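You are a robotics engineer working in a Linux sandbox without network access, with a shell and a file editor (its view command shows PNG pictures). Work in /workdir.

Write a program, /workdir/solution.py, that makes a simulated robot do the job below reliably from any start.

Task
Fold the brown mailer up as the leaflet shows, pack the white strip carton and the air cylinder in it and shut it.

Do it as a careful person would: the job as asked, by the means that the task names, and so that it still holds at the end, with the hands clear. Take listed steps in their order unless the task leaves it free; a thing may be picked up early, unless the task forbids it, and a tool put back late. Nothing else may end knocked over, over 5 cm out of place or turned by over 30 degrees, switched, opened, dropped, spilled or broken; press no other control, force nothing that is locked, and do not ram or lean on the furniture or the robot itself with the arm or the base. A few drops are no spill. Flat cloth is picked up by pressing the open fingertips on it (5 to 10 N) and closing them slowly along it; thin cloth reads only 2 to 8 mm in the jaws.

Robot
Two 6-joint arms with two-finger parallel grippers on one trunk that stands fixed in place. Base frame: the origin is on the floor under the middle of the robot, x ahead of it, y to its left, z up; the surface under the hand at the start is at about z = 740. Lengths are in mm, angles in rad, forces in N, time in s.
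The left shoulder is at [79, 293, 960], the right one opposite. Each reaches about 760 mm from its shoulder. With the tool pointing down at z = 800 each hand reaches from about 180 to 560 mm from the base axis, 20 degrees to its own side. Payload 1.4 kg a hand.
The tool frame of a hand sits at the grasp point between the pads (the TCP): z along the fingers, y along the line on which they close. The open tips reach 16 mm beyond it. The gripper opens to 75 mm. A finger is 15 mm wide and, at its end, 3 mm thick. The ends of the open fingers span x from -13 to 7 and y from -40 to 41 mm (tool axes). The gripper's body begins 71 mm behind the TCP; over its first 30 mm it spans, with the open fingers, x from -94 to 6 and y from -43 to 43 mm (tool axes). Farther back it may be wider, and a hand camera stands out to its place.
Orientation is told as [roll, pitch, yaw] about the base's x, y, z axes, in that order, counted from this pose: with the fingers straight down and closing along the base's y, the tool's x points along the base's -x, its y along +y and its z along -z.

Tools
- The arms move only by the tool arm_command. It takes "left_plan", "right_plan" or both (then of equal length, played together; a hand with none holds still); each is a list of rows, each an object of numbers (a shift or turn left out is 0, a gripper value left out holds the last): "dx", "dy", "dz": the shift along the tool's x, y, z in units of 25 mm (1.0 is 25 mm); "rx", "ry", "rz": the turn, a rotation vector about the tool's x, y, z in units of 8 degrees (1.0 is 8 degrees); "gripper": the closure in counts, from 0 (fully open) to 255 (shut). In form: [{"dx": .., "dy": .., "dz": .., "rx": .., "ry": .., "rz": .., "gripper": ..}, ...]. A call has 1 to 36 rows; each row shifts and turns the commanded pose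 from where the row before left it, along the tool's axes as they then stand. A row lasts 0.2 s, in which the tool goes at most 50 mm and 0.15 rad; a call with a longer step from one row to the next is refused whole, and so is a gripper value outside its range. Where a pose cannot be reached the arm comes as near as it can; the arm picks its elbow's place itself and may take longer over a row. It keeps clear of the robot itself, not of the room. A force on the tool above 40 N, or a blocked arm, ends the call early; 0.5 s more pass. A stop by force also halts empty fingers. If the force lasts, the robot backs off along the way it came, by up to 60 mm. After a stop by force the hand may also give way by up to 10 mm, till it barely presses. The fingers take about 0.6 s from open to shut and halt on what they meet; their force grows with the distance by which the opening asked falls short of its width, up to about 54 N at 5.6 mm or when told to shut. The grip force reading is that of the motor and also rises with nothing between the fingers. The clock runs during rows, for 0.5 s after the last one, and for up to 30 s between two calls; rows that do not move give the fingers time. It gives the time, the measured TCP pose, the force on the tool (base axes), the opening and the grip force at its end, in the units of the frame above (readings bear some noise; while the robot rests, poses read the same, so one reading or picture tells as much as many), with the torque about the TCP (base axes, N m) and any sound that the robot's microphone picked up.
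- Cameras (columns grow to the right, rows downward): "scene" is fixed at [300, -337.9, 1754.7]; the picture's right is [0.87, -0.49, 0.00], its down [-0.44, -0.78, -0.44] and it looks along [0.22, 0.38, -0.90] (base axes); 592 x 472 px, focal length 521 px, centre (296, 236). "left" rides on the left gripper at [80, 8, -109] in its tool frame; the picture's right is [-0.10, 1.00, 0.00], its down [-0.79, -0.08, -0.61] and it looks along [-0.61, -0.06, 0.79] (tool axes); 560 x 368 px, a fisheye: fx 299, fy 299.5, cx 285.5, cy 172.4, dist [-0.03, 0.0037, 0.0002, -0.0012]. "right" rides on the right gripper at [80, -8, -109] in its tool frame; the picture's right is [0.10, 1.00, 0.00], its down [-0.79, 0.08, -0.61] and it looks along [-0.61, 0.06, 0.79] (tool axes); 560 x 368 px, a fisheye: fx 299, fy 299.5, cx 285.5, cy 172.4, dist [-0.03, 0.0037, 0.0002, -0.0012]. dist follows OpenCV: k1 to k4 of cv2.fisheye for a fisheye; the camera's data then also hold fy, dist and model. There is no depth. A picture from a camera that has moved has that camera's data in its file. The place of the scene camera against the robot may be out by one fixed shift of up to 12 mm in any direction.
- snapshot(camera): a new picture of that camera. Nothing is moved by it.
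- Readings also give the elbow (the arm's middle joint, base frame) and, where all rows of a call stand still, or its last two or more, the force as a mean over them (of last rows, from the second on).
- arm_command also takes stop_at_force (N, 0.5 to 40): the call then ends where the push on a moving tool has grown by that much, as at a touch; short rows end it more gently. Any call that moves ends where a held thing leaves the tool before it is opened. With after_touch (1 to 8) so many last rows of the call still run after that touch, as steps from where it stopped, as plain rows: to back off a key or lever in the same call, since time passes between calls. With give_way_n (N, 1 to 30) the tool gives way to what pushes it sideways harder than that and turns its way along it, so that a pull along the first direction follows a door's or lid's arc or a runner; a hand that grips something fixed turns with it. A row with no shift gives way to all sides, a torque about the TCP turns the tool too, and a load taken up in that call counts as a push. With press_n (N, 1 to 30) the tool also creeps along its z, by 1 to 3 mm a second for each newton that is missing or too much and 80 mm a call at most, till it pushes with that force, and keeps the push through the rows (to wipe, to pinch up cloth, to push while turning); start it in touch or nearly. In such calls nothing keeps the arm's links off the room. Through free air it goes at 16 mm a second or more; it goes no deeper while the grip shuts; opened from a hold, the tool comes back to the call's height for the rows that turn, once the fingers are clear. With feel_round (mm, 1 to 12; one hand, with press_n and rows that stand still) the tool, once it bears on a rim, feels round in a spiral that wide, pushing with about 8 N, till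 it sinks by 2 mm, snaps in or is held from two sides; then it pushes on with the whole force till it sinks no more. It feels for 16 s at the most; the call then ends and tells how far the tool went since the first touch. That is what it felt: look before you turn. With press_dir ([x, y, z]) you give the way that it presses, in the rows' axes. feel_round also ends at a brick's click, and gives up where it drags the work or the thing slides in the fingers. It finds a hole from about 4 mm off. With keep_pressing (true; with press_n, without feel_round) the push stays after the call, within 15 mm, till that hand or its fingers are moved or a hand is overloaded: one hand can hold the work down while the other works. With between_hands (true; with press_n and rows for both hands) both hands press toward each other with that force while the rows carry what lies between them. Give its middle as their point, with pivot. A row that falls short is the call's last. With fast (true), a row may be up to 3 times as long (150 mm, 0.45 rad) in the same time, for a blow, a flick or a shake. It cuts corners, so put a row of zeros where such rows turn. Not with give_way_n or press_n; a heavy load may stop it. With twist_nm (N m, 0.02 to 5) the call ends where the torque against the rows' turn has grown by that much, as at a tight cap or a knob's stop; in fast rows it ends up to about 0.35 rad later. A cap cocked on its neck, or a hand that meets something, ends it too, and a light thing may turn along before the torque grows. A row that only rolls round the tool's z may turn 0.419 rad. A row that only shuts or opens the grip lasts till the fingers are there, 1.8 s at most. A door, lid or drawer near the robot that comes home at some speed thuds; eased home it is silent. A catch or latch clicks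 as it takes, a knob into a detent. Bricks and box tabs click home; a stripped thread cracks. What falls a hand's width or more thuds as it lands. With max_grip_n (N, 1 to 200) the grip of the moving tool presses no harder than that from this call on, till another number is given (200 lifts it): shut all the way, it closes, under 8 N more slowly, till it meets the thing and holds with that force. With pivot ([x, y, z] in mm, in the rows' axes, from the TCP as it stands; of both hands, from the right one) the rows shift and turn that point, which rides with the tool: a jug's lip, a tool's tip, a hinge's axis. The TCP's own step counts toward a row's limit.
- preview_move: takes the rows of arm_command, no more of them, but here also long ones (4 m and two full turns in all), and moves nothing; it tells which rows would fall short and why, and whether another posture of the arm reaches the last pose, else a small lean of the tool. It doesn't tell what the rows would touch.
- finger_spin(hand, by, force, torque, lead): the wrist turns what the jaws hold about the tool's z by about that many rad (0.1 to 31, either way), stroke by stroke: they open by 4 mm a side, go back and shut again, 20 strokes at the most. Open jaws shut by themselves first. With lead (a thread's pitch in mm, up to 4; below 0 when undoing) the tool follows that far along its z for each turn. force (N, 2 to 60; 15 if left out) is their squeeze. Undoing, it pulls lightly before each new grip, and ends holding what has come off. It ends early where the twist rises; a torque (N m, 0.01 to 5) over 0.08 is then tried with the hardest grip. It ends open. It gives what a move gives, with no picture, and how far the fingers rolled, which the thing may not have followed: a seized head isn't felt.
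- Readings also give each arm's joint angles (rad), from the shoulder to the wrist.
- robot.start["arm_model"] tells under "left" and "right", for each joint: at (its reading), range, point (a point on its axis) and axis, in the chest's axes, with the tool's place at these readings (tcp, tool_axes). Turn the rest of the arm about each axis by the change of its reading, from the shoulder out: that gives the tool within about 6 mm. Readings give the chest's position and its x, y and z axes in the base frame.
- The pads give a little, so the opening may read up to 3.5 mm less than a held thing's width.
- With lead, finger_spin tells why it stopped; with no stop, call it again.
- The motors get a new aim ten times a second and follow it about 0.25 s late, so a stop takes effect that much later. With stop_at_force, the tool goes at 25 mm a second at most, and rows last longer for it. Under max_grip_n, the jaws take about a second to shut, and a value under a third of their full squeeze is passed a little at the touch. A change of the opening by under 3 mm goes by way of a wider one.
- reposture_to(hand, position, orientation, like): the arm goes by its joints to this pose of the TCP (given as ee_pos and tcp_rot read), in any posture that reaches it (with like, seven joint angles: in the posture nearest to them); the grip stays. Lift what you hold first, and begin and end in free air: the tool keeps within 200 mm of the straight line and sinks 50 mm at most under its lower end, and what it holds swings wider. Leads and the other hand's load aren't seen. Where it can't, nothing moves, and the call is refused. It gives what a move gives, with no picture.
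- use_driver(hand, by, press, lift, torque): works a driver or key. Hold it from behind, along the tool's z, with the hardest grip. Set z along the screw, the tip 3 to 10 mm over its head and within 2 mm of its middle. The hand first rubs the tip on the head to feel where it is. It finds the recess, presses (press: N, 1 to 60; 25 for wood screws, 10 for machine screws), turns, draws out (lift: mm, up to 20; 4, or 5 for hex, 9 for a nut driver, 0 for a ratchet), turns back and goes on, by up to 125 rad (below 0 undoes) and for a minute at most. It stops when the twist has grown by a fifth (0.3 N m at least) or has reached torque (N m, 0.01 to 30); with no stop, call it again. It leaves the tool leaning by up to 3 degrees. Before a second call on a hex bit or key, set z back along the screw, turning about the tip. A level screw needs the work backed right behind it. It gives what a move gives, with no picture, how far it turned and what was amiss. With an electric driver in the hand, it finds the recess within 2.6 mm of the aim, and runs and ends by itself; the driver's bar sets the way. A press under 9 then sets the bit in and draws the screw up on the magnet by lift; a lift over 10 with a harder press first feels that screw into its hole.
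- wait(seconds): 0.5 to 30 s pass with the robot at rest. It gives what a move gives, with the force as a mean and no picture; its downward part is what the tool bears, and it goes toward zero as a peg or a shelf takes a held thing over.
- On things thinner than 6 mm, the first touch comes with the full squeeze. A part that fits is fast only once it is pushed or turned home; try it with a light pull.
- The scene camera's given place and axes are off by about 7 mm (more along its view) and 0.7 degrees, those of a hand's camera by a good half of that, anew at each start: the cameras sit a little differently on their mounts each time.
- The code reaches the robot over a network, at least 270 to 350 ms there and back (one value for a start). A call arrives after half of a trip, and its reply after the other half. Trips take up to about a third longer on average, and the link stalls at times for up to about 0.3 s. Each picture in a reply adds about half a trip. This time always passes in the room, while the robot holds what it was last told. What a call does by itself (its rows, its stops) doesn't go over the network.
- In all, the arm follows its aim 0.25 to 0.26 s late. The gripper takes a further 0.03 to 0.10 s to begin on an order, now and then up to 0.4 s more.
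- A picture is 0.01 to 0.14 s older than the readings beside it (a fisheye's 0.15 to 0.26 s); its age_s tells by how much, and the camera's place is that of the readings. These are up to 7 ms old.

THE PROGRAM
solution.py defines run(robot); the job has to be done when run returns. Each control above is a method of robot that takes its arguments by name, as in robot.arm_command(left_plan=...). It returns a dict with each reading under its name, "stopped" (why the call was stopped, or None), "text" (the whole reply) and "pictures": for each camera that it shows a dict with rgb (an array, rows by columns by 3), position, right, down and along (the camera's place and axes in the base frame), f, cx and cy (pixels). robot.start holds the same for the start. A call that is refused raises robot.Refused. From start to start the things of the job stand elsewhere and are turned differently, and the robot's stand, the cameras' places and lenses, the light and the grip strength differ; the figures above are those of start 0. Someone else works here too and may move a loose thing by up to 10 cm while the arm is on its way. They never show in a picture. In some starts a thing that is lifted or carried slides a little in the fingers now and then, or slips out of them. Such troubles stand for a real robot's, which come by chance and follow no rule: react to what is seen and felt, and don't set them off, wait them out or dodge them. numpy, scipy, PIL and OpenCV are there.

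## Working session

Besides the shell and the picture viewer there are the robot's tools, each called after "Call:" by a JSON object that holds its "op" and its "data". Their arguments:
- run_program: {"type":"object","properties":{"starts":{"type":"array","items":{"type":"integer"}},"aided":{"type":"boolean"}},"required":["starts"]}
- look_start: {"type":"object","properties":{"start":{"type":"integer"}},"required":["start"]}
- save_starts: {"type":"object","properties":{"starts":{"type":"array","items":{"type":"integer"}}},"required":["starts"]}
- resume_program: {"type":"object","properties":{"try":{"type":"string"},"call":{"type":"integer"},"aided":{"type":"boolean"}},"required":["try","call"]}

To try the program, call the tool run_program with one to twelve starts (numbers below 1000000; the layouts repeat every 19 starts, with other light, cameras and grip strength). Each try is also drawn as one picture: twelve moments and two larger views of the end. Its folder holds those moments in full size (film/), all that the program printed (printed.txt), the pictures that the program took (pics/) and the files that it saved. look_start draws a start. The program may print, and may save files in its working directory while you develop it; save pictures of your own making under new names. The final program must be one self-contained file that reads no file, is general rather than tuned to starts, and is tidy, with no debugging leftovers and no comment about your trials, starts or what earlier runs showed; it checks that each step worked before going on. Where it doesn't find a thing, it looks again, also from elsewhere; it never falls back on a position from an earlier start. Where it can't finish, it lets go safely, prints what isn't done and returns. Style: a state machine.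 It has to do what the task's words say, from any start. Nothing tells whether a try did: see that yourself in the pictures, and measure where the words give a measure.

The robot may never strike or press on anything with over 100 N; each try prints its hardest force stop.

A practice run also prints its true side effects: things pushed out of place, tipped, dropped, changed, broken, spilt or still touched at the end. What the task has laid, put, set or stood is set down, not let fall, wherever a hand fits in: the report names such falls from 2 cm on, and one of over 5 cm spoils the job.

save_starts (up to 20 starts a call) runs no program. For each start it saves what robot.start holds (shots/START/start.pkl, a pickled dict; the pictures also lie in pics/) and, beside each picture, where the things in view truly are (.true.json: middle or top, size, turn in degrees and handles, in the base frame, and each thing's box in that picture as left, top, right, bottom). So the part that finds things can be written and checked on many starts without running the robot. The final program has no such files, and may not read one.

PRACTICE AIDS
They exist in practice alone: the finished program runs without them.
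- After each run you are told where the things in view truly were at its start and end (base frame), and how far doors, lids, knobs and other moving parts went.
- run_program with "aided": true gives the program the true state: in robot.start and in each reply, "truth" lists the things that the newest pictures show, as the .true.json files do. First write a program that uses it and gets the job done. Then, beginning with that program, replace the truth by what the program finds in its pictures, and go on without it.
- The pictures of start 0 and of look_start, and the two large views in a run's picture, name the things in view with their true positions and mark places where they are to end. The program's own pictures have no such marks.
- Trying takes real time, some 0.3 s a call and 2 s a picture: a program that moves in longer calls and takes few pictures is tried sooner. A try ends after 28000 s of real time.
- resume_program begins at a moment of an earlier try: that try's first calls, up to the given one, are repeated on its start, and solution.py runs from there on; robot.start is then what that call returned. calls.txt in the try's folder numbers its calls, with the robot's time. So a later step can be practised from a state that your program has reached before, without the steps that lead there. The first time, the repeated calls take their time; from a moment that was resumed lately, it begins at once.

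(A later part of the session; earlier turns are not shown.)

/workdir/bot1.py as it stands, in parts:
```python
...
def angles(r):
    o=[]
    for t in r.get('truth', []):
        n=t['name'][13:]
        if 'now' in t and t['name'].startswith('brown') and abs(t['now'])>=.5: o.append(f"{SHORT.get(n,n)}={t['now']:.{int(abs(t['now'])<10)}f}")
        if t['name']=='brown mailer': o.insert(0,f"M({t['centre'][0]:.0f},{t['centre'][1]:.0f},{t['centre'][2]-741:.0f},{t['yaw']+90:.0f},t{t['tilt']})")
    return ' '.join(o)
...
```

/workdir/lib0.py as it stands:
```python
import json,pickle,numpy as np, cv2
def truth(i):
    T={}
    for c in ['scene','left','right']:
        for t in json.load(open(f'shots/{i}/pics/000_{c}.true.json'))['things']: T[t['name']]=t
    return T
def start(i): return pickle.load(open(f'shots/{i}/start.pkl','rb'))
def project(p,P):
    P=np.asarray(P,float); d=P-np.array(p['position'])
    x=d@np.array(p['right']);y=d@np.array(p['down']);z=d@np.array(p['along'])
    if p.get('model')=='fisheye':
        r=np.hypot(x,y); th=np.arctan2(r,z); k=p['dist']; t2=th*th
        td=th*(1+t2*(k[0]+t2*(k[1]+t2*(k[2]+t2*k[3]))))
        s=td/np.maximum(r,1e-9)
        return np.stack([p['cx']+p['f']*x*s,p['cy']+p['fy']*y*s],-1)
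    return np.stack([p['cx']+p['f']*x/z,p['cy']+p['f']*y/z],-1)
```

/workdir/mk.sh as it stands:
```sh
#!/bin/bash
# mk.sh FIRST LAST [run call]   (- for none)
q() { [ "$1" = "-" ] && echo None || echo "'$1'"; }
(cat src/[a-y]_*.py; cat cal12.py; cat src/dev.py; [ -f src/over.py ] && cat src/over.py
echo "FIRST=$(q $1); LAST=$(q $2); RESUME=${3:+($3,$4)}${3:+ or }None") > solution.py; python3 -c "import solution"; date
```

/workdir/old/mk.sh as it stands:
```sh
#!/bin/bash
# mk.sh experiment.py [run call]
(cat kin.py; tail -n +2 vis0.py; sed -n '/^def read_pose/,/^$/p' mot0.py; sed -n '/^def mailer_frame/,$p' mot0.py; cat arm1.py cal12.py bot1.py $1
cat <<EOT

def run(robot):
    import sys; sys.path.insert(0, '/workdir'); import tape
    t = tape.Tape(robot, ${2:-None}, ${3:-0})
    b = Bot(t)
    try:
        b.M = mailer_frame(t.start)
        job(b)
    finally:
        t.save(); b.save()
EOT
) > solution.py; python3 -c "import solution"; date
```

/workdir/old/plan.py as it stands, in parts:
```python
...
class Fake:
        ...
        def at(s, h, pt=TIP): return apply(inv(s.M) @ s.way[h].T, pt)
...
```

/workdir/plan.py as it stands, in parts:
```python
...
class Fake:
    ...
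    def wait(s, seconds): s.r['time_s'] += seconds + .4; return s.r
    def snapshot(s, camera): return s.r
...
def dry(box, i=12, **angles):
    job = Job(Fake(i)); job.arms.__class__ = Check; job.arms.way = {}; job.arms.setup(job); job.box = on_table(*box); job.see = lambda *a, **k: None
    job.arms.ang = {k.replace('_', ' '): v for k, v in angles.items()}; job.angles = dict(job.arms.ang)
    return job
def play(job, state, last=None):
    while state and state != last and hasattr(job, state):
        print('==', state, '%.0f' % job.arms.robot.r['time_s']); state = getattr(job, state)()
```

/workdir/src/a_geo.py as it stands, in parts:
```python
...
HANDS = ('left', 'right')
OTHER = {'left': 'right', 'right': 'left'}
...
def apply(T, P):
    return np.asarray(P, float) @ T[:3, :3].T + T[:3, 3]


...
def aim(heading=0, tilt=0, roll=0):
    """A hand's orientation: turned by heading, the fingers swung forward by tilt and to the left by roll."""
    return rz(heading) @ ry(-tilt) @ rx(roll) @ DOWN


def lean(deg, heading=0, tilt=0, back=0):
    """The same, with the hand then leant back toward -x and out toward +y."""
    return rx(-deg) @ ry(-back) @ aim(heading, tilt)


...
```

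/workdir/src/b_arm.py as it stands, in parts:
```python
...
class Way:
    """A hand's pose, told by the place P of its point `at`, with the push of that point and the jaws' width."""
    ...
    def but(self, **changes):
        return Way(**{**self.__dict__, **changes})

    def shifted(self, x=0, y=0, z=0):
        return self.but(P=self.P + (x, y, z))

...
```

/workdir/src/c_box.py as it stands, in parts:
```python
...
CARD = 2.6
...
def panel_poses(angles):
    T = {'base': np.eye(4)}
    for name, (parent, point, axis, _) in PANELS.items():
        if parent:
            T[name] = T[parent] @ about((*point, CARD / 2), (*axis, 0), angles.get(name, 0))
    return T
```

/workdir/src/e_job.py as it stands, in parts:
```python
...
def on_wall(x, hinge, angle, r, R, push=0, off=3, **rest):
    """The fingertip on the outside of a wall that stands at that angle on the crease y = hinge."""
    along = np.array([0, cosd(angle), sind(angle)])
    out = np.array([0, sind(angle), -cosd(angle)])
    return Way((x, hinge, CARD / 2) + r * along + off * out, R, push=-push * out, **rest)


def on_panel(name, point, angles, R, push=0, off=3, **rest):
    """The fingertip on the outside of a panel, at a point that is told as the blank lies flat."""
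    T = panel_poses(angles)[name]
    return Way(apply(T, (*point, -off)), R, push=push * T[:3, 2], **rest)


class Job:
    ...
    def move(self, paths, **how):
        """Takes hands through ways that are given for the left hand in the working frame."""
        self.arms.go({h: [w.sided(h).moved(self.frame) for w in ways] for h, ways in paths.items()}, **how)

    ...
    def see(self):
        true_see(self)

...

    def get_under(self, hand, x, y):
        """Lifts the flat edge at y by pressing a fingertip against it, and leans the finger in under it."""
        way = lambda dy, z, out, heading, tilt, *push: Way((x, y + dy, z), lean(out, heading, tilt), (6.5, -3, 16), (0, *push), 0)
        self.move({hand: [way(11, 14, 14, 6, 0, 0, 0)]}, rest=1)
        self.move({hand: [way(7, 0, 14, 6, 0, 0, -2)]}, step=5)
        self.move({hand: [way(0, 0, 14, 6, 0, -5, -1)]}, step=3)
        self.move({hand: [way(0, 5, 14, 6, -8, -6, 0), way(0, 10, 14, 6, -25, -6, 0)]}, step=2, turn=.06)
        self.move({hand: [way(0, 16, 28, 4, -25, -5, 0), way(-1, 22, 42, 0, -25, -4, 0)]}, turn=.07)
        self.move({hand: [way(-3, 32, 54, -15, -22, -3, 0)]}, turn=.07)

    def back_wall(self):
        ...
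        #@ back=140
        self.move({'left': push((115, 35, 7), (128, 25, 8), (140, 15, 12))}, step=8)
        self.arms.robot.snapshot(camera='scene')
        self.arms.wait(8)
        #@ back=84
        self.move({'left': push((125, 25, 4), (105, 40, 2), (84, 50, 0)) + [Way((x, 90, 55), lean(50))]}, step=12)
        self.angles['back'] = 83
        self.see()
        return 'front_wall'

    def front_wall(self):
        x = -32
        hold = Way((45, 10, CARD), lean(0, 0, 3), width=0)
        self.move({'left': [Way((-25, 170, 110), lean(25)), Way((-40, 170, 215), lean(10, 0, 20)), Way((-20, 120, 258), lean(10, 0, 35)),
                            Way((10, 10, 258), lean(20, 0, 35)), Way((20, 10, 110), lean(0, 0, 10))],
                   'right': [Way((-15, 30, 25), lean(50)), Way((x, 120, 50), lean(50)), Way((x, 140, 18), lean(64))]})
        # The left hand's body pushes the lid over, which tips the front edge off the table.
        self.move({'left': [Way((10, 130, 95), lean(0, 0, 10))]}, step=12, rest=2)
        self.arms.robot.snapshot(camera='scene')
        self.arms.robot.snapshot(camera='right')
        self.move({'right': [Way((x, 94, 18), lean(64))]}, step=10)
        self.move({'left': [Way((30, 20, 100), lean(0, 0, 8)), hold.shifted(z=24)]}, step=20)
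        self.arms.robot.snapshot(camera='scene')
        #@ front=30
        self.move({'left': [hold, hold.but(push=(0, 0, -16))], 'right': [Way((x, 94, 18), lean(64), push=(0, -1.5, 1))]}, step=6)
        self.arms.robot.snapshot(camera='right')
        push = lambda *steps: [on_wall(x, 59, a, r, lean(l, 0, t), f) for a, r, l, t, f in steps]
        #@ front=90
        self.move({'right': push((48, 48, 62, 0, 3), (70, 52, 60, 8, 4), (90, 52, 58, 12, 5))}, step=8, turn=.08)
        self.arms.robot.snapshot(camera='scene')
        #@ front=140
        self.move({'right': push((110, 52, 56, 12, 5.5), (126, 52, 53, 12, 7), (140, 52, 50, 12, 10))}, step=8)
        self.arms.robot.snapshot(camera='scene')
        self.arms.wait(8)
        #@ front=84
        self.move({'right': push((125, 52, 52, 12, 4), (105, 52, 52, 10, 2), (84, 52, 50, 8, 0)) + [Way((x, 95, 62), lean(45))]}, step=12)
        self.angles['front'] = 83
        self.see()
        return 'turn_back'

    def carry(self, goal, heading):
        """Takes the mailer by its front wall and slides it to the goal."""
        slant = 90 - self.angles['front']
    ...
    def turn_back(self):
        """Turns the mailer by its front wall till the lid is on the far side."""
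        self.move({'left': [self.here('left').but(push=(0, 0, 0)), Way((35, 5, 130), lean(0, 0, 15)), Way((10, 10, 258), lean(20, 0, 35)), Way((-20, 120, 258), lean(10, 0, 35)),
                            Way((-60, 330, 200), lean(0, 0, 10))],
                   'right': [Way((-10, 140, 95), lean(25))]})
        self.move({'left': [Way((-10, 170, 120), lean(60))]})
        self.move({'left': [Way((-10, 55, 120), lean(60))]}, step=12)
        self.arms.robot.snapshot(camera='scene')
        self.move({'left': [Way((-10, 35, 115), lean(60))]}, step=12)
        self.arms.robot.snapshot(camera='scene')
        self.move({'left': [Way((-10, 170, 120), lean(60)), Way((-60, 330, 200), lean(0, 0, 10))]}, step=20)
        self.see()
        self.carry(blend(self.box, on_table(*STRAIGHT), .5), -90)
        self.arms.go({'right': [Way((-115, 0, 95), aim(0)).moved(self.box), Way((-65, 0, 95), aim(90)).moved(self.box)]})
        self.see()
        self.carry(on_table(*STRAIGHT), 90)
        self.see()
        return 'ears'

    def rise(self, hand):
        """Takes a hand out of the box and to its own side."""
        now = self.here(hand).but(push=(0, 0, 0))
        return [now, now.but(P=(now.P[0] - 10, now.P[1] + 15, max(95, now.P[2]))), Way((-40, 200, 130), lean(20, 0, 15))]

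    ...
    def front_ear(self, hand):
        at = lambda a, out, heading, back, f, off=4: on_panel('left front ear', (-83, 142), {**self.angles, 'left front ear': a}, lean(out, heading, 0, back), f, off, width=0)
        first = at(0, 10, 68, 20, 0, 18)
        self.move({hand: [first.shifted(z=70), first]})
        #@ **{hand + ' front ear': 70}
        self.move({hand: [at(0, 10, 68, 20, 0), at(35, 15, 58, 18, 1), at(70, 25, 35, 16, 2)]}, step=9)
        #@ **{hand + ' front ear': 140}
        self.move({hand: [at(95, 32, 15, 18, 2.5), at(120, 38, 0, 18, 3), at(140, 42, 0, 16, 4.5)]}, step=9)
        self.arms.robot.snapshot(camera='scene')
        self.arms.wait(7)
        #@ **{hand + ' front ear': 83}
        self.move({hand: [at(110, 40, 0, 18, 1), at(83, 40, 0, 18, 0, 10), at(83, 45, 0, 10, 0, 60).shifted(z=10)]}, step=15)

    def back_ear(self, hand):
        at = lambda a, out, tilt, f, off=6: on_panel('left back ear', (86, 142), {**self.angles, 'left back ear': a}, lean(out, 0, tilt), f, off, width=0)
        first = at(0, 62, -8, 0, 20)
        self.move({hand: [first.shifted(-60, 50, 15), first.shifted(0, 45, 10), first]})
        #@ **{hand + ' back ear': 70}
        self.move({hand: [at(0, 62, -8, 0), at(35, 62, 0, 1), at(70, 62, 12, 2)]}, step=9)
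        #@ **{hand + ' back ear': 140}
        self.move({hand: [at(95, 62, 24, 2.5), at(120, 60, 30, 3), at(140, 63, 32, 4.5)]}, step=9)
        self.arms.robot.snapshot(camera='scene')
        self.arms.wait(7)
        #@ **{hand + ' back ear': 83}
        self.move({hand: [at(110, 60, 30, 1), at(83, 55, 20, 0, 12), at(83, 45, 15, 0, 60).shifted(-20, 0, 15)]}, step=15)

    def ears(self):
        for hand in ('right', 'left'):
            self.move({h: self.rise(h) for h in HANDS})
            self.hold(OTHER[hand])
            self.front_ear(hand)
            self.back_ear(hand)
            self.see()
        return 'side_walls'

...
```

View /workdir/pics/m.png

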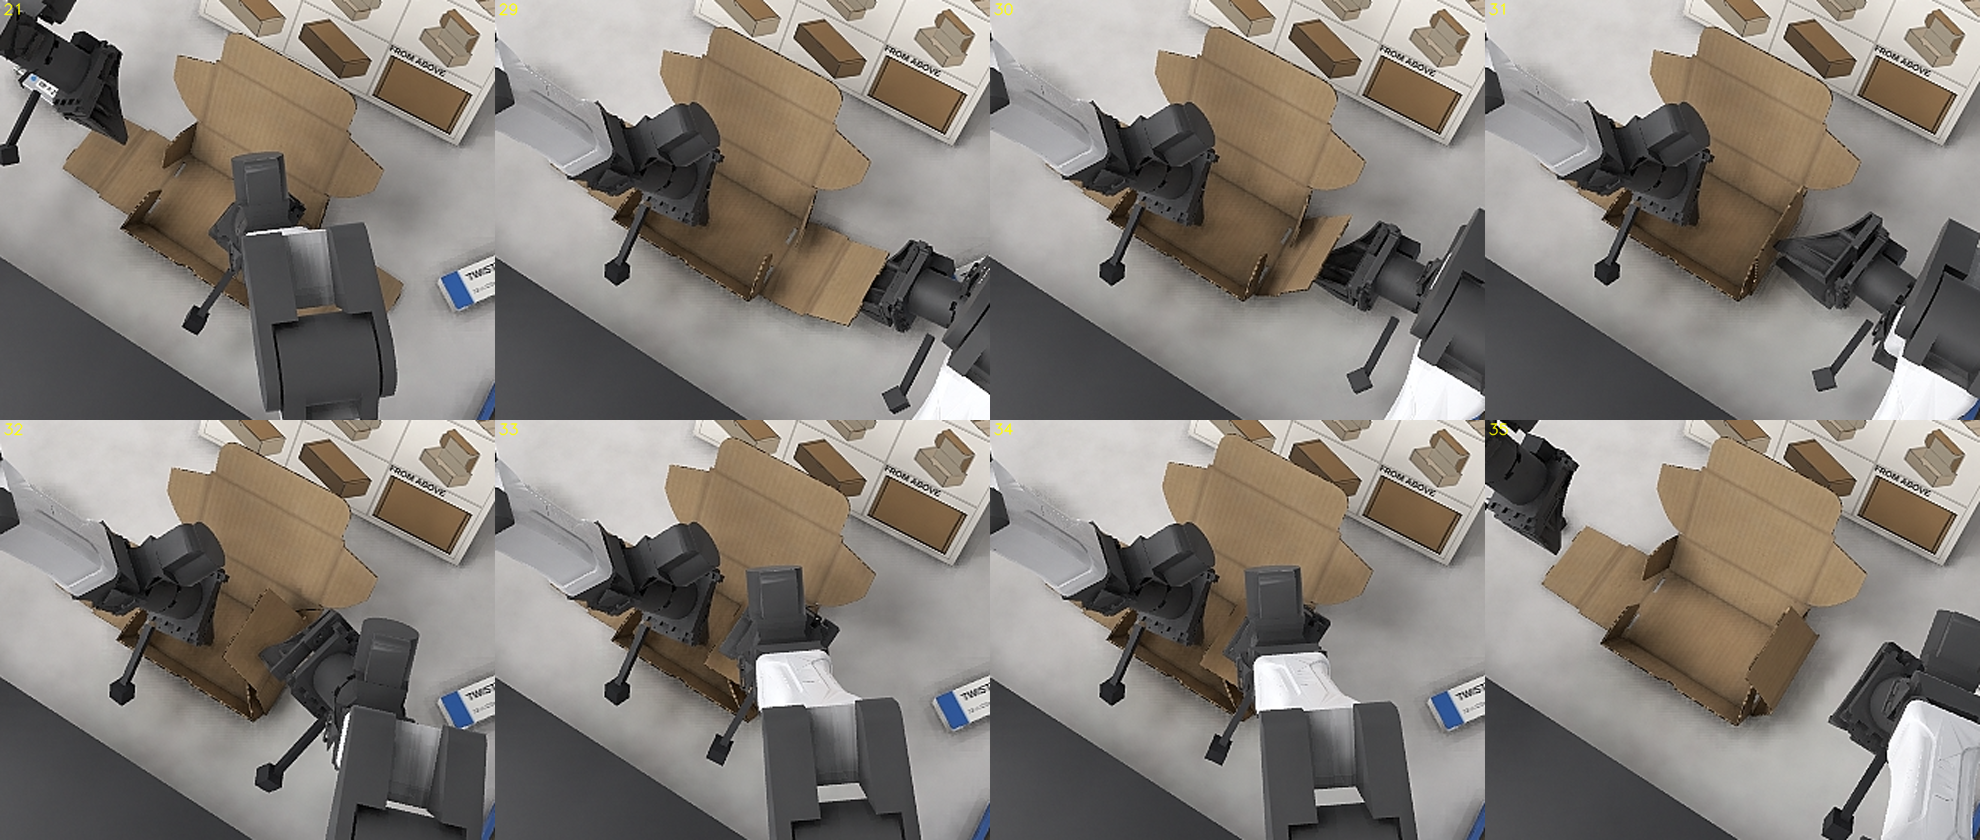

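```bash
cd /workdir; rm src/over.py; python3 - <<'E'
import re
s=open('src/e_job.py').read()
def rep(name,new):
    global s
    m=re.search(r'    def %s\(self.*?(?=\n    def |\Z)'%name,s,re.S)
    s=s[:m.start()]+new.strip('\n')+'\n'+s[m.end():]
rep('get_under','''
    def get_under(self, hand, x, y):
        """Lifts the flat edge at y by pressing a fingertip against it, and leans the finger in under it."""
        way = lambda dy, z, out, heading, tilt, *push: Way((x, y + dy, z), lean(out, heading, tilt), (6.5, -3, 16), (0, *push), 0)
        self.move({hand: [way(11, 14, 14, 6, 0, 0, 0)]})
        self.move({hand: [way(7, 0, 14, 6, 0, 0, -2), way(0, 0, 14, 6, 0, -5, -2)]}, step=4)
        self.move({hand: [way(0, 0, 14, 6, 0, -8, -1), way(0, 5, 14, 6, -8, -8, 0), way(0, 10, 14, 6, -25, -8, 0), way(0, 11, 16, -15, -25, -8, 0),
                          way(-1, 18, 38, -15, -25, -4, 0), way(-3, 32, 54, -15, -22, -3, 0)]}, step=4)
''')
rep('front_wall','''
    def front_wall(self):
        x = -32
        hold = Way((45, 10, CARD), lean(0, 0, 3), width=0)
        self.move({'left': [Way((-25, 170, 110), lean(25)), Way((-40, 170, 215), lean(10, 0, 20)), Way((-20, 120, 258), lean(10, 0, 35)),
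                            Way((10, 10, 258), lean(20, 0, 35)), Way((20, 10, 110), lean(0, 0, 10))],
                   'right': [Way((-15, 30, 25), lean(50)), Way((x, 120, 50), lean(50)), Way((x, 140, 18), lean(64))]})
        # The left hand's body pushes the lid over, which tips the front edge off the table.
        self.move({'left': [Way((10, 130, 95), lean(0, 0, 10))]}, step=12, rest=2)
        self.move({'right': [Way((x, 94, 18), lean(64))]}, step=10)
        self.move({'left': [Way((30, 20, 100), lean(0, 0, 8)), hold.shifted(z=24)]}, step=20)
        #@ front=30
        self.move({'left': [hold, hold.but(push=(0, 0, -16))], 'right': [Way((x, 94, 18), lean(64), push=(0, -1.5, 1))]}, step=6)
        push = lambda *steps: [on_wall(x, 59, a, r, lean(l, 0, t), f) for a, r, l, t, f in steps]
        #@ front=90
        self.move({'right': push((48, 48, 62, 0, 3), (70, 52, 60, 8, 4), (90, 52, 58, 12, 4))}, step=8, turn=.08)
        #@ front=54
        self.move({'right': push((54, 50, 60, 8, 0)) + [Way((x, 125, 40), lean(60, 0, 8))]}, step=12)
        self.move({'left': [hold, hold.shifted(z=20)]}, step=10)
        self.see()
        hold = Way((45, 10, CARD), lean(12, 0, 3), width=0)
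        self.move({'left': [hold.shifted(z=14), hold, hold.but(push=(0, 0, -16))]}, step=6)
        #@ front=140
        self.move({'right': push((54, 50, 60, 8, 0), (90, 52, 58, 12, 3), (110, 52, 56, 12, 5), (126, 52, 53, 12, 7), (140, 52, 50, 12, 10))}, step=8)
        self.arms.robot.snapshot(camera='scene')
        self.arms.wait(8)
        #@ front=84
        self.move({'right': push((125, 52, 52, 12, 4), (105, 52, 52, 10, 2), (84, 52, 50, 8, 0)) + [Way((x, 95, 62), lean(45))]}, step=12)
        self.angles['front'] = 83
        self.see()
        return 'turn_back'
''')
s=s.replace('''        self.move({'left': [Way((-10, 170, 120), lean(60))]})
        self.move({'left': [Way((-10, 55, 120), lean(60))]}, step=12)
        self.arms.robot.snapshot(camera='scene')
        self.move({'left': [Way((-10, 35, 115), lean(60))]}, step=12)
        self.arms.robot.snapshot(camera='scene')
        self.move({'left': [Way((-10, 170, 120), lean(60)), Way((-60, 330, 200), lean(0, 0, 10))]}, step=20)
''','')
s=s.replace("at(35, 15, 58, 18, 1), at(70, 25, 35, 16, 2)]","at(35, 15, 58, 18, 1), at(70, 25, 35, 16, 1.5)]")
s=s.replace("at(95, 32, 15, 18, 2.5), at(120, 38, 0, 18, 3), at(140, 42, 0, 16, 4.5)]","at(95, 32, 15, 18, 1.5), at(120, 38, 0, 18, 1.5), at(140, 42, 0, 16, 2)]")
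s=s.replace("at(120, 60, 30, 3), at(140, 63, 32, 4.5)]","at(120, 60, 30, 3), at(148, 63, 32, 4.5)]")
rep('ears','''
    def nudge_walls(self, hand):
        """Pushes the front and back walls upright again."""
        back = lambda a, y, f=0, off=8: on_panel('back', (104, y), {'back': a}, lean(62, 0, -8), f, off, width=0)
        #@ back=66
        self.move({hand: [back(66, 150, 0, 16), back(66, 85, 0, 16)]}, step=20)
        #@ back=92
        self.move({hand: [back(92, 85, 2)]}, step=8, rest=2)
        #@ back=83
        self.move({hand: [back(78, 85), back(78, 160, 0, 12)]}, step=15)
        front = lambda a, y, f=0, off=4: on_panel('front', (-106, y), {'front': a}, lean(10, 68, 0, 20), f, off, width=0)
        #@ front=66
        self.move({hand: [Way((20, 180, 70), lean(40, 20, 0, 10)), front(66, 150, 0, 14).shifted(z=20), front(66, 70, 0, 14)]}, step=25)
        #@ front=92
        self.move({hand: [front(92, 70, 2)]}, step=8, rest=2)
        #@ front=83
        self.move({hand: [front(78, 70), front(78, 90, 0, 8).shifted(z=50)]}, step=15)

    def ears(self):
        for hand in ('right', 'left'):
            self.move({h: self.rise(h) for h in HANDS})
            self.hold(OTHER[hand])
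            self.front_ear(hand)
            self.back_ear(hand)
            self.see()
        self.nudge_walls('left')
        self.see()
        return 'side_walls'
''')
rep('side_wall','''
    def raise_side(self, hand):
        x = -6
        self.move({hand: [Way((x, 240, 90), lean(14), width=0)]})
        #@ **{hand + ' outer': 9, hand + ' top': 5, hand + ' inner': 5}
        self.get_under(hand, x, 234.7)
        #@ **{hand + ' outer': 27, hand + ' top': 8, hand + ' inner': 8}
        self.move({hand: [Way((x, 215, 33), lean(64, -8, -12), push=(0, -1, 0)), Way((x, 190, 31), lean(69), push=(0, -1, 0)), Way((x, 160, 30), lean(69), push=(0, -1.5, 0))]}, step=8, turn=.08)
        #@ **{hand + ' outer': 84, hand + ' top': 0, hand + ' inner': 0}
        self.move({hand: [on_wall(x, 103.4, a, r, lean(l), f) for a, r, l, f in ((40, 50, 70, 2), (58, 48, 73, 2.5), (82, 45, 78, 2.5))]}, step=8)
        self.arms.wait(3)
        #@ **{hand + ' outer': 50}
        self.move({hand: [on_wall(x, 103.4, 50, 48, lean(76)), Way((x, 215, 60), lean(66)), Way((x, 235, 110), lean(45))]}, step=15)

    def crease_side(self, hand):
        """Takes the inner wall between the fingers and bends it against the outer wall."""
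        def pinch(outer, bend, width=0, deep=18, down=0):
            T = panel_poses({'left outer': outer, 'left top': bend / 2, 'left inner': bend / 2})['left inner']
            return Way(apply(T, (0, 234.7 - deep, CARD / 2)), lean(90 - outer - bend, 0, 18), push=(0, 0, -down), width=width)
        a = self.angles.get(hand + ' outer', 50)
        self.move({hand: [pinch(a, 0, 45, -20), pinch(a, 0, 45)]}, step=15)
        self.move({hand: [pinch(a, 0)]}, rest=3, max_grip_n=25)
        #@ **{hand + ' outer': 0, hand + ' top': 30, hand + ' inner': 30}
        self.move({hand: [pinch(a / 2, 28, down=1), pinch(2, 60, down=2.5)]}, step=8)
        self.arms.robot.snapshot(camera='scene')
        #@ **{hand + ' outer': 0, hand + ' top': 59, hand + ' inner': 59}
        self.move({hand: [pinch(0, 90, down=3), pinch(0, 118, down=3)]}, step=8)
        self.arms.robot.snapshot(camera='scene')
        self.arms.wait(4)
        #@ **{hand + ' outer': 35, hand + ' top': 36, hand + ' inner': 36}
        self.move({hand: [pinch(15, 90, down=1), pinch(35, 72)]}, step=10)
        #@ **{hand + ' outer': 42}
        self.move({hand: [pinch(38, 72, 45), pinch(42, 66, 45, -25)]}, step=12)

    def roll_side(self, hand):
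        x = -6
        roll = lambda out, tilt, width, z, *push: Way((x, 105.5, z), lean(out, 0, tilt), (0, width / 2, 16), (0, *push), width)
        self.move({hand: [roll(10, 18, 50, 125, 0, 0).shifted(y=90), roll(55, 18, 50, 42, 0, 0).shifted(y=85)]})
        #@ **{hand + ' outer': 86}
        self.move({hand: [roll(55, 18, 50, 42, -1, 0).shifted(y=3)]}, step=8)
        self.arms.robot.snapshot(camera='scene')
        #@ **{hand + ' top': 50, hand + ' inner': 50}
        self.move({hand: [roll(35, 25, 50, 42, -1, -1).shifted(y=3)]}, turn=.08)
        self.arms.robot.snapshot(camera='scene')
        #@ **{hand + ' outer': 90, hand + ' top': 66, hand + ' inner': 64}
        self.move({hand: [roll(20, 28, 50, 40, -1, -2), roll(8, 28, 48, 34, -1, -2.5)]}, turn=.08)
        self.arms.robot.snapshot(camera='scene')
        #@ **{hand + ' top': 90, hand + ' inner': 90}
        self.move({hand: [roll(5, 28, w, z, -1.5, f) for w, z, f in ((40, 30, -3), (32, 27, -2.5), (24, 25, -2), (16, 25, -1), (8, 25, 0))]}, max_grip_n=30)
        self.arms.robot.snapshot(camera='scene')
        self.move({hand: [roll(5, 28, 8, 25, -1, -4).but(width=3)]}, rest=3)
        self.move({hand: [roll(5, 28, 8, 25, 0, 0).but(width=28)]}, rest=2)
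        self.move({hand: [roll(5, 28, 8, 90, 0, 0).shifted(x=-10).but(width=28)]})

    def side_wall(self, hand):
        self.raise_side(hand)
        self.see()
        self.crease_side(hand)
        self.see()
        self.roll_side(hand)
''')
open('src/e_job.py','w').write(s)
E
cat > p1.py <<'E'
from plan import *
j=dry((370,0,0),back=75,front=75); j.arms.quiet=True; j.move({'left':[Way((-60,330,200),lean(0,0,10),width=0)],'right':[Way((-65,0,95),aim(-90),width=0)]}); j.arms.quiet=False
play(j,'ears','pack')
E
time python3 p1.py
```

```text
== ears 4
 5  19.2 front_ear:5  r-box=3(finger+/right front ear)
 6  21.7 front_ear:7  r-box=6(finger+/right front ear)
 8  34.1 back_ear:3   r-jump=0.31
16  63.7 front_ear:5  l-box=3(finger-/left front ear)
17  66.2 front_ear:7  l-box=6(finger-/left front ear)
19  78.6 back_ear:3   l-jump=0.31
23  96.4 nudge_wal:4  l-box=-8(body/left wing) l-jump=0.36
24  98.5 nudge_wal:6  l-box=-3(body/left wing) r-box=5(body/lid)
26 105.1 nudge_wal:11 l-q6=0.11
27 107.2 nudge_wal:13 r-box=2(body/front) l-q6=0.11
28 109.1 nudge_wal:15 r-box=4(body/front) l-q6=0.16
== side_walls 109
31 115.8 get_under:4  l-box=5(finger-/left inner)
32 120.3 get_under:5  l-box=-7(finger-/left inner)
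33 123.6 raise_sid:6  l-box=-1(finger-/left inner)
34 126.1 raise_sid:8  l-box=6(body/left inner) l-q5=0.18
35 132.8 raise_sid:11 l-q5=0.18
39 141.8 crease_si:12 hands=4(yawmotor/yawmotor) l-box=4(yawmotor/flap)
40 148.3 crease_si:16 hands=18(yawmotor/yawmotor) l-box=4(yawmotor/flap)
45 160.8 roll_side:11 l-box=2(finger+/left front ear)
46 162.7 roll_side:14 l-box=-6(finger-/left inner)
47 164.6 roll_side:16 l-box=-7(finger-/left inner)
48 166.3 roll_side:17 l-box=4(finger-/left inner)
55 181.2 get_under:4  r-box=5(finger+/right inner)
56 185.7 get_under:5  r-box=-7(finger+/right inner)
57 189.0 raise_sid:6  r-box=-1(finger+/right inner)
58 191.5 raise_sid:8  r-box=6(body/right inner) r-q5=0.18
59 198.2 raise_sid:11 r-q5=0.18
63 207.2 crease_si:12 hands=4(yawmotor/yawmotor) r-box=4(body/lid)
64 213.7 crease_si:16 hands=18(yawmotor/yawmotor) r-box=5(yawmotor/flap)
69 226.2 roll_side:11 r-box=2(finger-/right front ear)
70 228.1 roll_side:14 r-box=-6(finger+/right inner)
71 230.0 roll_side:16 r-box=-7(finger+/right inner)
72 231.7 roll_side:17 r-box=4(finger+/right inner)
real	0m17.112s
user	0m16.757s
sys	0m0.241s
```

```bash
cd /workdir; python3 - <<'E'
s=open('src/e_job.py').read()
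s=s.replace("on_panel('back', (104, y), {'back': a}, lean(62, 0, -8), f, off, width=0)","on_panel('back', (160, y), {'back': a}, lean(62, 0, 5), f, off, width=0)")
s=s.replace("[back(66, 150, 0, 16), back(66, 85, 0, 16)]","[back(66, 165, 0, 20).shifted(x=-50, z=-20), back(66, 165, 0, 16), back(66, 108, 0, 16)]").replace("back(92, 85, 2)","back(93, 108, 1)").replace("[back(78, 85), back(78, 160, 0, 12)]","[back(78, 108), back(78, 170, 0, 12)]")
s=s.replace("lean(10, 68, 0, 20), f, off, width=0)\n        #@ front=66","lean(10, 55, 0, 20), f, off, width=0)\n        #@ front=66")
s=s.replace("lean(90 - outer - bend, 0, 18)","lean(90 - outer - bend, 0, 24)").replace("(0, 234.7 - deep, CARD / 2)","(-6, 234.7 - deep, CARD / 2)")
s=s.replace('''        self.raise_side(hand)
        self.see()
        self.crease_side(hand)
        self.see()
        self.roll_side(hand)
''','''        self.raise_side(hand)
        self.move({OTHER[hand]: self.rise(OTHER[hand])})
        self.see()
        self.crease_side(hand)
        self.move({hand: [Way((-20, 215, 150), lean(15, 0, 18))]})
        self.see()
        self.hold(OTHER[hand])
        self.roll_side(hand)
''')
s=s.replace("[roll(10, 18, 50, 125, 0, 0).shifted(y=90), roll(55, 18, 50, 42, 0, 0).shifted(y=85)]","[roll(55, 18, 50, 42, 0, 0).shifted(y=85)]")
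open('src/e_job.py','w').write(s)
E
time python3 p1.py
```

```text
== ears 4
 5  19.2 front_ear:5  r-box=3(finger+/right front ear)
 6  21.7 front_ear:7  r-box=6(finger+/right front ear)
 8  34.1 back_ear:3   r-jump=0.31
16  63.7 front_ear:5  l-box=3(finger-/left front ear)
17  66.2 front_ear:7  l-box=6(finger-/left front ear)
19  78.6 back_ear:3   l-jump=0.31
23  96.4 nudge_wal:4  l-box=-6(finger-/left wing)
24  99.1 nudge_wal:6  l-box=-6(finger-/left wing) r-box=5(body/lid)
25 101.4 nudge_wal:8  l-box=6(finger-/left wing)
26 105.3 nudge_wal:11 l-bar=11(cam/bar)
27 107.4 nudge_wal:13 l-bar=18(cam/bar) r-box=2(body/front)
28 109.3 nudge_wal:15 r-box=4(body/front)
== side_walls 109
31 115.6 get_under:4  l-box=5(finger-/left inner)
32 120.1 get_under:5  l-box=-7(finger-/left inner)
33 123.4 raise_sid:6  l-box=-1(finger-/left inner)
34 125.9 raise_sid:8  l-box=6(body/left inner) l-q5=0.18
35 132.6 raise_sid:11 l-q5=0.18
41 151.8 crease_si:16 l-box=6(finger-/left inner)
49 170.0 roll_side:11 l-box=2(finger+/left front ear)
50 171.9 roll_side:14 l-box=-6(finger-/left inner)
51 173.8 roll_side:16 l-box=-7(finger-/left inner)
52 175.5 roll_side:17 l-box=4(finger-/left inner)
59 190.4 get_under:4  r-box=5(finger+/right inner)
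60 194.9 get_under:5  r-box=-7(finger+/right inner)
61 198.2 raise_sid:6  r-box=-1(finger+/right inner)
62 200.7 raise_sid:8  r-box=6(body/right inner) r-q5=0.18
63 207.4 raise_sid:11 r-q5=0.18
69 226.6 crease_si:16 r-box=6(finger+/right inner)
77 244.8 roll_side:11 r-box=2(finger-/right front ear)
78 246.7 roll_side:14 r-box=-6(finger+/right inner)
79 248.6 roll_side:16 r-box=-7(finger+/right inner)
80 250.3 roll_side:17 r-box=4(finger+/right inner)
real	0m19.902s
user	0m19.913s
sys	0m0.176s
```

```bash
cd /workdir; sed -i "s/{'back': a}, lean(62, 0, 5)/{'back': a}, lean(62, 0, -10)/; s/lean(10, 55, 0, 20), f, off/lean(10, 62, 0, 20), f, off/" src/e_job.py; ./mk.sh - pack 22 18
```

```text
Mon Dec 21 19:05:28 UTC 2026
```

Call:
{"op": "resume_program", "data": {"try": "022_start12", "call": 18, "aided": true}}

```text
start 12: the program ran to its end; ended at 299 s after 99 calls; force stops 0; side effects: none; picture: runs/035_start12/film.png
truly, at the start (base frame, mm): brown mailer middle [295.0, -13.0, 741.0], turned -88.0 degrees; white strip carton middle [498.0, -335.0, 750.0], turned -36.0 degrees; brown mailer inside top [299.0, -12.0, 743.0], turned -88.0 degrees; air cylinder middle [407.0, 323.0, 749.0], turned 85.0 degrees; green plug gauge middle [432.0, -528.0, 782.0], turned -90.0 degrees; red plug gauge middle [432.0, -458.0, 782.0], turned -90.0 degrees; yellow oil bottle middle [462.0, -602.0, 790.0], turned -90.0 degrees; brown mailer left outer wall middle [290.0, 122.0, 741.0], turned to -0.0 degrees (shut 90.0, open 0.0); brown mailer left wall top middle [289.0, 157.0, 741.0], turned to 0.0 degrees (shut 90.0, open 0.0); brown mailer left back ear middle [380.0, 116.0, 741.0], turned to 0.0 degrees (shut 90.0, open 0.0); brown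 mailer left inner wall middle [288.0, 191.0, 741.0], turned to 0.0 degrees (shut 90.0, open 0.0); brown mailer left front ear middle [202.0, 111.0, 741.0], turned to -0.0 degrees (shut 90.0, open 0.0); brown mailer back wall middle [385.0, -10.0, 741.0], turned to -0.0 degrees (shut 90.0, open 0.0); brown mailer left lid wing middle [471.0, 108.0, 741.0], turned to 0.0 degrees (shut 90.0, open 0.0); brown mailer front wall middle [204.0, -15.0, 741.0], turned to 0.0 degrees (shut 90.0, open 0.0); brown mailer lid middle [474.0, -7.0, 741.0], turned to -0.0 degrees (shut 90.0, open 0.0)
truly, at the end (base frame, mm): brown mailer middle [371.0, -1.0, 741.0], turned -90.0 degrees; white strip carton middle [498.0, -335.0, 750.0], turned -36.0 degrees; brown mailer inside top [375.0, -1.0, 743.0], turned -90.0 degrees; air cylinder middle [418.0, 325.0, 749.0], turned 92.0 degrees; brown mailer left inner wall middle [372.0, 204.0, 743.0], turned to 1.2 degrees (shut 90.0, open 0.0); brown mailer left wall top middle [372.0, 169.0, 742.0], turned to 1.1 degrees (shut 90.0, open 0.0); brown mailer right lid wing middle [427.0, -116.0, 860.0], turned to 0.0 degrees (shut 90.0, open 0.0); brown mailer right inner wall middle [371.0, -205.0, 742.0], turned to -0.1 degrees (shut 90.0, open 0.0); brown mailer right front ear middle [333.0, -102.0, 776.0], turned to 86.0 degrees (shut 90.0, open 0.0); brown mailer right wall top middle [371.0, -170.0, 742.0], turned to -0.1 degrees (shut 90.0, open 0.0); brown mailer left outer wall middle [372.0, 134.0, 742.0], turned to 0.0 degrees (shut 90.0, open 0.0); brown mailer right outer wall middle [371.0, -136.0, 742.0], turned to 0.1 degrees (shut 90.0, open 0.0); brown mailer left lid wing middle [425.0, 115.0, 860.0], turned to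 5.5 degrees (shut 90.0, open 0.0); brown mailer right back ear middle [409.0, -104.0, 775.0], turned to 82.2 degrees (shut 90.0, open 0.0); brown mailer left back ear middle [410.0, 103.0, 775.0], turned to 82.8 degrees (shut 90.0, open 0.0); brown mailer left front ear middle [334.0, 100.0, 776.0], turned to 88.7 degrees (shut 90.0, open 0.0)
truly, parts that move: brown mailer left outer wall turns from 90 (shut) to 0 (open) degrees: -0 at the start, -0 to 2.5 on the way, 0 at the end; brown mailer left wall top turns from 90 (shut) to 0 (open) degrees: 0 at the start, -0.5 to 1.1 on the way, 1.1 at the end; brown mailer left back ear turns from 90 (shut) to 0 (open) degrees: 0 at the start, -10.2 to 140.2 on the way, 82.8 at the end; brown mailer left inner wall turns from 90 (shut) to 0 (open) degrees: 0 at the start, -0.6 to 1.2 on the way, 1.2 at the end; brown mailer left front ear turns from 90 (shut) to 0 (open) degrees: -0 at the start, -2.6 to 149.8 on the way, 88.7 at the end; brown mailer back wall turns from 90 (shut) to 0 (open) degrees: -0 at the start, -0 to 139.8 on the way, 81 at the end; brown mailer left lid wing turns from 90 (shut) to 0 (open) degrees: 0 at the start, 0 to 13.6 on the way, 5.5 at the end; brown mailer front wall turns from 90 (shut) to 0 (open) degrees: 0 at the start, 0 to 135.7 on the way, 80.5 at the end
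-3)F(2,-0,-1)w0 M(371,-1,-0.0) Li=-0
85 hold:3 r(-14,-8,17)d(-2,-1,-2)F(-1,-1,2)w0 M(371,-1,0.0) B=65 lid=29
86 hold:4 r(-14,-8,3)d(-5,-5,-4)F(-1,-3,21)w0 LBe=-1
87 front_ear:3 l(-85,142,18)d(-0,-0,-1)F(-0,-2,2)w0
88 front_ear:5 l(-31,119,36)d(-4,1,-3)F(-5,1,0)w0 F=77 LFe=59
89 front_ear:7 l(-37,71,34)d(-5,-2,-1)F(1,0,1)w0 F=70 LFe=149
90 front_ear:8 #13 scene
91 front_ear:9 LFe=150
92 front_ear:11 l(-34,166,45)d(-2,0,-1)F(-4,-2,1)w0 LFe=89
93 back_ear:3 l(90,142,17)d(-2,-1,-2)F(4,2,-1)w0
94 back_ear:5 l(37,121,41)d(-2,-2,-1)F(2,2,-1)w0 B=76 LBe=68
95 back_ear:7 l(45,68,38)d(12,3,5)F(-1,2,3)w0 B=60 LBe=140
96 back_ear:8 #14 scene
97 back_ear:9
98 back_ear:11 l(20,166,55)d(-3,-1,1)F(1,-1,-1)w0 B=65 LBe=83
99 true_see:1 #15 scene
   see M(371,-1,0.0) B=65 flap=1 F=70 LBe=83 LFe=89 Li=-0 Lo=0 lid=29 RBe=82 RFe=86
100 nudge_wal:4 l(116,108,87)d(-3,1,-5)F(8,2,-2)w0 flap=1
101 nudge_wal:6 l(63,108,103)d(1,3,-7)F(1,1,-2)w0 B=92 Li=-0 Lw=14 lid=7
102 nudge_wal:8 l(93,170,97)d(-1,-2,-1)F(9,1,-2)w0 B=81 Lw=6 lid=22
103 nudge_wal:11 l(-92,70,38)d(-4,1,-0)F(1,1,1)w0
104 nudge_wal:13 l(-63,70,48)d(2,-3,2)F(-4,1,2)w0 F=92 Lw=6
105 nudge_wal:15 l(-78,90,95)d(-1,1,-4)F(-2,-0,-2)w0 F=80
106 true_see:1 #16 scene
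   see M(371,-1,0.0) B=81 flap=1 F=80 LBe=83 LFe=89 Li=-0 Lw=6 lid=22 RBe=82 RFe=86
== 106 side_walls t=268
107 raise_sid:2 l(-6,240,90)d(-1,-2,-2)F(-5,0,-0)w0 Li=-0
108 get_under:3 l(-6,246,14)d(-0,-2,-2)F(0,-0,1)w0
109 get_under:4 l(-6,235,0)d(2,-4,1)F(-1,5,0)w0
110 get_under:5 l(-6,232,32)d(2,-14,5)F(2,0,-2)w0 Li=1 Lt=1 Lw=6
111 raise_sid:6 l(-6,160,30)d(-3,-2,-1)F(1,1,-2)w0
112 raise_sid:8 l(-6,113,45)d(-2,-3,4)F(1,1,-0)w0
113 raise_sid:9 M(371,-1,-0.2)
114 raise_sid:11 l(-6,235,110)d(1,-0,-3)F(-1,0,-1)w0
115 side_wall:2 r(-40,-200,130)d(-3,0,-3)F(-3,0,-2)w0 M(371,-1,0.0)
116 true_see:1 #17 scene
   see M(371,-1,0.0) B=81 flap=1 F=80 LBe=83 LFe=89 Li=1 Lt=1 Lw=6 lid=22 RBe=82 RFe=86
117 crease_si:6 l(-6,217,1)d(20,38,80)F(-1,-1,3)w44 stopped: stopped in row 9 (left hand): the arm was blocked (forearm on something outside); the commanded pose is now th left hand out of reach, approached as far as the arm can: row 9 (row 9: joint 5 at its end (1 is at the shoulder); short by 16.0 mm and 0.052 rad)
ERROR Trouble('a move was cut short (stopped in row 9 (left hand): the arm was blocked (forearm on something outside); the commanded pose is now the measured one)') [('run', 820), ('side_walls', 724), ('side_wall', 717), ('crease_side', 679), ('move', 449), ('go', 354)]
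```

```bash
cd /workdir; cat runs/035_start12/printed.txt | cut -c1-190 | head -72; grep -n "get_under\|trial" runs/034_start12/printed.txt | head -0; python3 - <<'E'
import re
L=open('/workdir/runs/034_start12/printed.txt').read().split('\n')
print('\n'.join(l[:130] for l in L if 'trial:1' in l and 'trial:1 ' not in l)[:100])
print('\n'.join(l[:130] for l in L[8:40]))
E
```

```text
19 true_see:1 #0 scene M(334,-70,95.8 t0 z1)
   see M(334,-70,95.8)
== 19 back_wall t=33
20 back_wall:3 l(304,10,30)d(-1,1,2)F(0,-1,0)w0 r(-20,15,17)d(-1,-3,1)F(-0,-1,0)w0 M(334,-70,95.9 t0 z1)
21 back_wall:5 r(-20,15,3)d(-4,-1,-4)F(-0,3,18)w0 M(334,-70,95.9)
22 get_under:3 l(304,10,14)d(-2,5,2)F(1,1,2)w0
23 get_under:4 l(293,10,0)d(-3,-2,2)F(8,-3,1)w0
24 get_under:5 l(290,10,32)d(3,-3,-2)F(3,0,0)w0 M(334,-71,95.9) B=4 flap=1 lid=4
25 back_wall:9 l(245,10,72)d(3,-2,-6)F(4,-2,-3)w0 M(335,-72,95.6) B=12 flap=4 Lo=1 lid=10
26 back_wall:12 l(230,10,68)d(2,-2,-2)F(1,-1,-1)w40 B=13 lid=11
27 back_wall:14 l(185,10,56)d(0,-1,0)F(1,-2,-3)w40 M(336,-75,94.5) B=15 flap=3 lid=17
28 back_wall:16 l(150,10,30)d(-1,-1,3)F(1,-0,1)w0 M(338,-79,92.5) B=11 flap=2 LBe=0 LFe=0 lid=28
29 back_wall:17 #1 scene M(338,-78,92.5) B=10
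30 back_wall:19 l(102,10,31)d(6,-0,-8)F(7,0,0)w0 M(338,-79,92.5) B=24 flap=1 lid=17
31 back_wall:22 l(88,10,45)d(1,1,4)F(6,-3,-2)w0 B=53 lid=15
32 back_wall:24 l(53,10,53)d(-12,4,10)F(3,2,-1)w0 B=100
33 back_wall:26 l(21,10,37)d(-18,6,5)F(8,3,7)w0 B=139 LBe=-8 lid=7 RBe=-8
34 back_wall:27 #2 scene LBe=-9 RBe=-9
35 back_wall:28 M(339,-79,92.5) B=140 LBe=-10 lid=6 RBe=-10
36 back_wall:30 l(90,10,55)d(-2,-2,-3)F(-2,-2,-1)w0 B=83 LBe=-1 lid=14 RBe=-1
37 true_see:1 #3 scene
   see M(339,-79,92.5) B=83 flap=1 LBe=-1 LFe=0 lid=14 RBe=-1
== 37 front_wall t=76
38 front_wal:3 l(10,-20,110)d(-11,4,30)F(-2,0,8)w0 r(-140,32,18)d(1,1,0)F(0,1,1)w0 M(345,-75,91.9 t0 z1) B=70 flap=4 lid=36
39 front_wal:7 l(130,-10,95)d(-0,-3,4)F(-1,-1,3)w0 M(345,-68,91.9 t27 z28) B=42 flap=5 lid=61 Ro=1
40 front_wal:8 r(-94,32,18)d(-1,2,-3)F(-0,-1,-1)w0
41 front_wal:9 l(10,-45,27)d(1,1,4)F(5,6,0)w0 M(342,-108,89.0 t22 z23) B=56 flap=1 lid=33
42 front_wal:11 l(10,-45,3)d(-0,-2,4)F(4,2,18)w0 r(-94,32,18)d(4,1,5)F(-2,-1,-2)w0 M(342,-108,89.0 t21 z22) F=6 Lo=2 Ro=2
43 front_wal:14 r(-62,32,53)d(-5,-2,-1)F(-11,-0,0)w0 M(340,-99,86.9 t28 z29) B=57 F=22 lid=31
44 front_wal:16 r(-125,32,40)d(-1,-0,-5)F(1,-0,-3)w0 M(340,-105,87.0 t13 z14) B=60 F=11 Lo=2 lid=29
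45 front_wal:17 l(10,-45,23)d(3,3,-10)F(3,0,-2)w0 M(340,-105,86.6 t14 z15) F=8 Lo=1 Ro=1
46 true_see:1 #4 scene
   see M(340,-105,86.6) B=60 flap=1 F=8 LBe=-1 Lo=1 lid=29 RBe=-1 Ro=1
47 front_wal:20 l(10,-45,3)d(1,1,3)F(0,2,19)w0 M(340,-106,86.9 t7 z7) F=24 Ro=2
48 front_wal:22 r(-21,32,37)d(-3,-5,-4)F(-5,-2,5)w0 M(337,-100,83.3) F=136 LFe=-2 RFe=-2
49 front_wal:23 #5 scene
50 front_wal:24 LFe=-3 RFe=-3
51 front_wal:26 r(-95,32,62)d(2,2,1)F(1,4,2)w0 F=80 LFe=-1 RFe=-1
52 true_see:1 #6 scene
   see M(337,-100,83.3) B=60 flap=1 F=80 LBe=-1 LFe=-1 lid=29 RBe=-1 RFe=-1
== 52 turn_back t=119
53 turn_back:2 l(330,60,200)d(-4,-4,-1)F(-0,-3,1)w0 r(-140,10,95)d(1,-0,-2)F(0,-1,-1)w0 flap=1
54 true_see:1 #7 scene
   see M(337,-100,83.3) B=60 flap=1 F=80 LBe=-1 LFe=-1 lid=29 RBe=-1 RFe=-1
55 carry:4 r(-65,0,38)d(0,-1,3)F(-0,0,1)w40 RBe=-1
56 carry:5 r(-65,0,38)d(-1,-1,1)F(-0,-1,0)w3 M(337,-101,83.4) B=61
57 carry:8 r(3,33,38)d(2,-3,1)F(1,-2,1)w3 M(357,-49,41.7 t0 z1) B=66 Lo=1
58 carry:10 r(-65,-0,38)d(4,-1,1)F(1,-1,0)w40 M(357,-49,41.7)
59 carry:11 r(-65,-0,93)d(-2,1,-2)F(1,-1,-1)w40 flap=1
60 turn_back:7 r(-65,-0,95)d(-1,-1,-2)F(2,-0,0)w40
61 true_see:1 #8 scene
   see M(357,-49,41.7) B=66 flap=1 F=80 LBe=-1 LFe=-1 Lo=1 lid=29 RBe=-1 RFe=-1
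62 carry:4 r(-66,0,38)d(-1,0,3)F(-1,1,-0)w40 Lt=-0
63 carry:5 r(-66,0,38)d(0,-2,1)F(1,0,0)w3 M(357,-49,41.6 t0 z1) F=79
64 carry:8 r(-7,72,38)d(-1,-0,1)F(-5,-2,1)w3 M(370,-1,0.0 t0 z1) B=68 Lo=0
65 carry:10 r(-66,0,38)d(1,-1,1)F(-0,-0,0)w40 M(370,-1,0.0)
66 carry:11 r(-66,0,93)d(-2,-1,-4)F(1,-1,-2)w40 flap=1
67 true_see:1 #9 scene
   see M(370,-1,0.0) B=68 flap=1 F=79 LBe=-1 LFe=-1 Lo=0 lid=29 RBe=-1 RFe=-1
== 67 ears t=156
68 ears:2 l(-40,200,130)d(1,-0,0)F(-1,-0,0)w0 r(-40,-200,130)d(1,1,-1)F(-2,-0,0)w40 Li=-1
69 hold:3 l(-14,8,17)d(-1,1,1)F(2,1,0)w0 B=68 lid=29
70 hold:4 l(-14,8,3)d(-4,6,-4)F(-2,2,18)w0 M(370,-1,-0.1) RBe=-1
71 front_ear:3 r(-82,-142,21)d(0,1,0)F(1,-1,2)w0 M(370,-1,0.0)
72 front_ear:5 r(-26,-119,32)d(-4,-0,-3)F(-2,-2,-0)w0 F=81 RFe=64
73 front_ear:7 r(-33,-71,31)d(-5,1,-0)F(2,-1,0)w0 F=72 RFe=145
74 front_ear:8 #10 scene
75 front_ear:9 RFe=146
76 front_ear:11 r(-30,-166,41)d(0,-0,-0)F(-1,-1,-1)w0 RFe=86
77 back_ear:3 r(89,-142,18)d(1,1,-2)F(-0,-0,2)w0
78 back_ear:5 r(35,-121,40)d(-2,2,-2)F(1,-1,-3)w0 B=76 RBe=68
79 back_ear:7 r(43,-68,37)d(13,-2,4)F(-2,-1,2)w0 B=56 RBe=139
15 trial:14 #3 scene
21 trial:14 #4 scene
27 trial:14 #5 scene
33 trial:14 #6 scene
39 trial:14 #7 s
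   see M(354,-3,0.5)
7 probe:4 l(-40,200,130)d(3,-1,2)F(2,-1,0)w0 r(-40,-200,130)d(6,1,0)F(3,0,0)w0 M(354,-3,0.6)
8 hold:3 r(-14,-8,17)d(-2,-4,0)F(-1,-1,2)w0 M(354,-3,0.5)
9 hold:4 r(-14,-8,3)d(-3,-8,-4)F(0,-1,16)w0
10 true_see:1 #2 scene
   see M(354,-3,0.5)
11 <lambda>:0 l(-6,246,15)d(-6,-1,-1)F(-3,-0,1)w0
12 <lambda>:0 l(-6,235,1)d(4,-4,1)F(-0,5,1)w0
13 <lambda>:0 l(-6,232,33)d(1,-12,3)F(2,0,-1)w0 Li=1 Lt=1
14 <lambda>:0 l(-6,215,33)d(1,-3,2)F(4,1,-2)w0
15 trial:14 #3 scene
16 <lambda>:0 l(-6,249,22)d(-1,-2,-1)F(-2,0,1)w0
17 <lambda>:0 l(-6,246,15)d(-1,0,-3)F(1,1,-1)w0
18 <lambda>:0 l(-6,235,1)d(0,-4,0)F(0,5,2)w0
19 <lambda>:0 l(-6,232,33)d(0,-3,1)F(-0,1,-0)w0 Li=7 Lo=10 Lt=8
20 <lambda>:0 l(-6,215,33)d(5,5,-1)F(2,2,-1)w0 Li=8 Lo=11 Lt=9
21 trial:14 #4 scene
22 <lambda>:0 l(-6,249,22)d(1,-2,-0)F(1,-0,-1)w0 Li=1 Lt=1
23 <lambda>:0 l(-6,246,15)d(-0,-1,-1)F(3,2,0)w0
24 <lambda>:0 l(-6,235,1)d(2,-4,0)F(1,5,0)w0
25 <lambda>:0 l(-6,232,33)d(1,-11,4)F(-4,-2,2)w0 Li=1 Lt=1
26 <lambda>:0 l(-6,215,33)d(1,-2,3)F(3,2,-2)w0
27 trial:14 #5 scene
28 <lambda>:0 l(-6,249,22)d(-0,-1,-2)F(2,1,-1)w0
29 <lambda>:0 l(-6,246,15)d(-1,1,-2)F(-3,1,0)w0
30 <lambda>:0 l(-6,235,1)d(1,-5,0)F(0,5,1)w0
31 <lambda>:0 l(-6,232,33)d(1,-3,1)F(-2,1,0)w0 Li=8 Lo=10 Lt=8
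32 <lambda>:0 l(-6,215,33)d(6,6,-1)F(2,2,-0)w0 Lo=11 Lt=9
33 trial:14 #6 scene
34 <lambda>:0 l(-6,249,22)d(1,-2,-1)F(3,1,-2)w0 Li=1 Lt=0
35 <lambda>:0 l(-6,246,15)d(-1,1,-1)F(2,1,-1)w0
36 <lambda>:0 l(-6,235,1)d(3,-5,-0)F(1,5,3)w0
```

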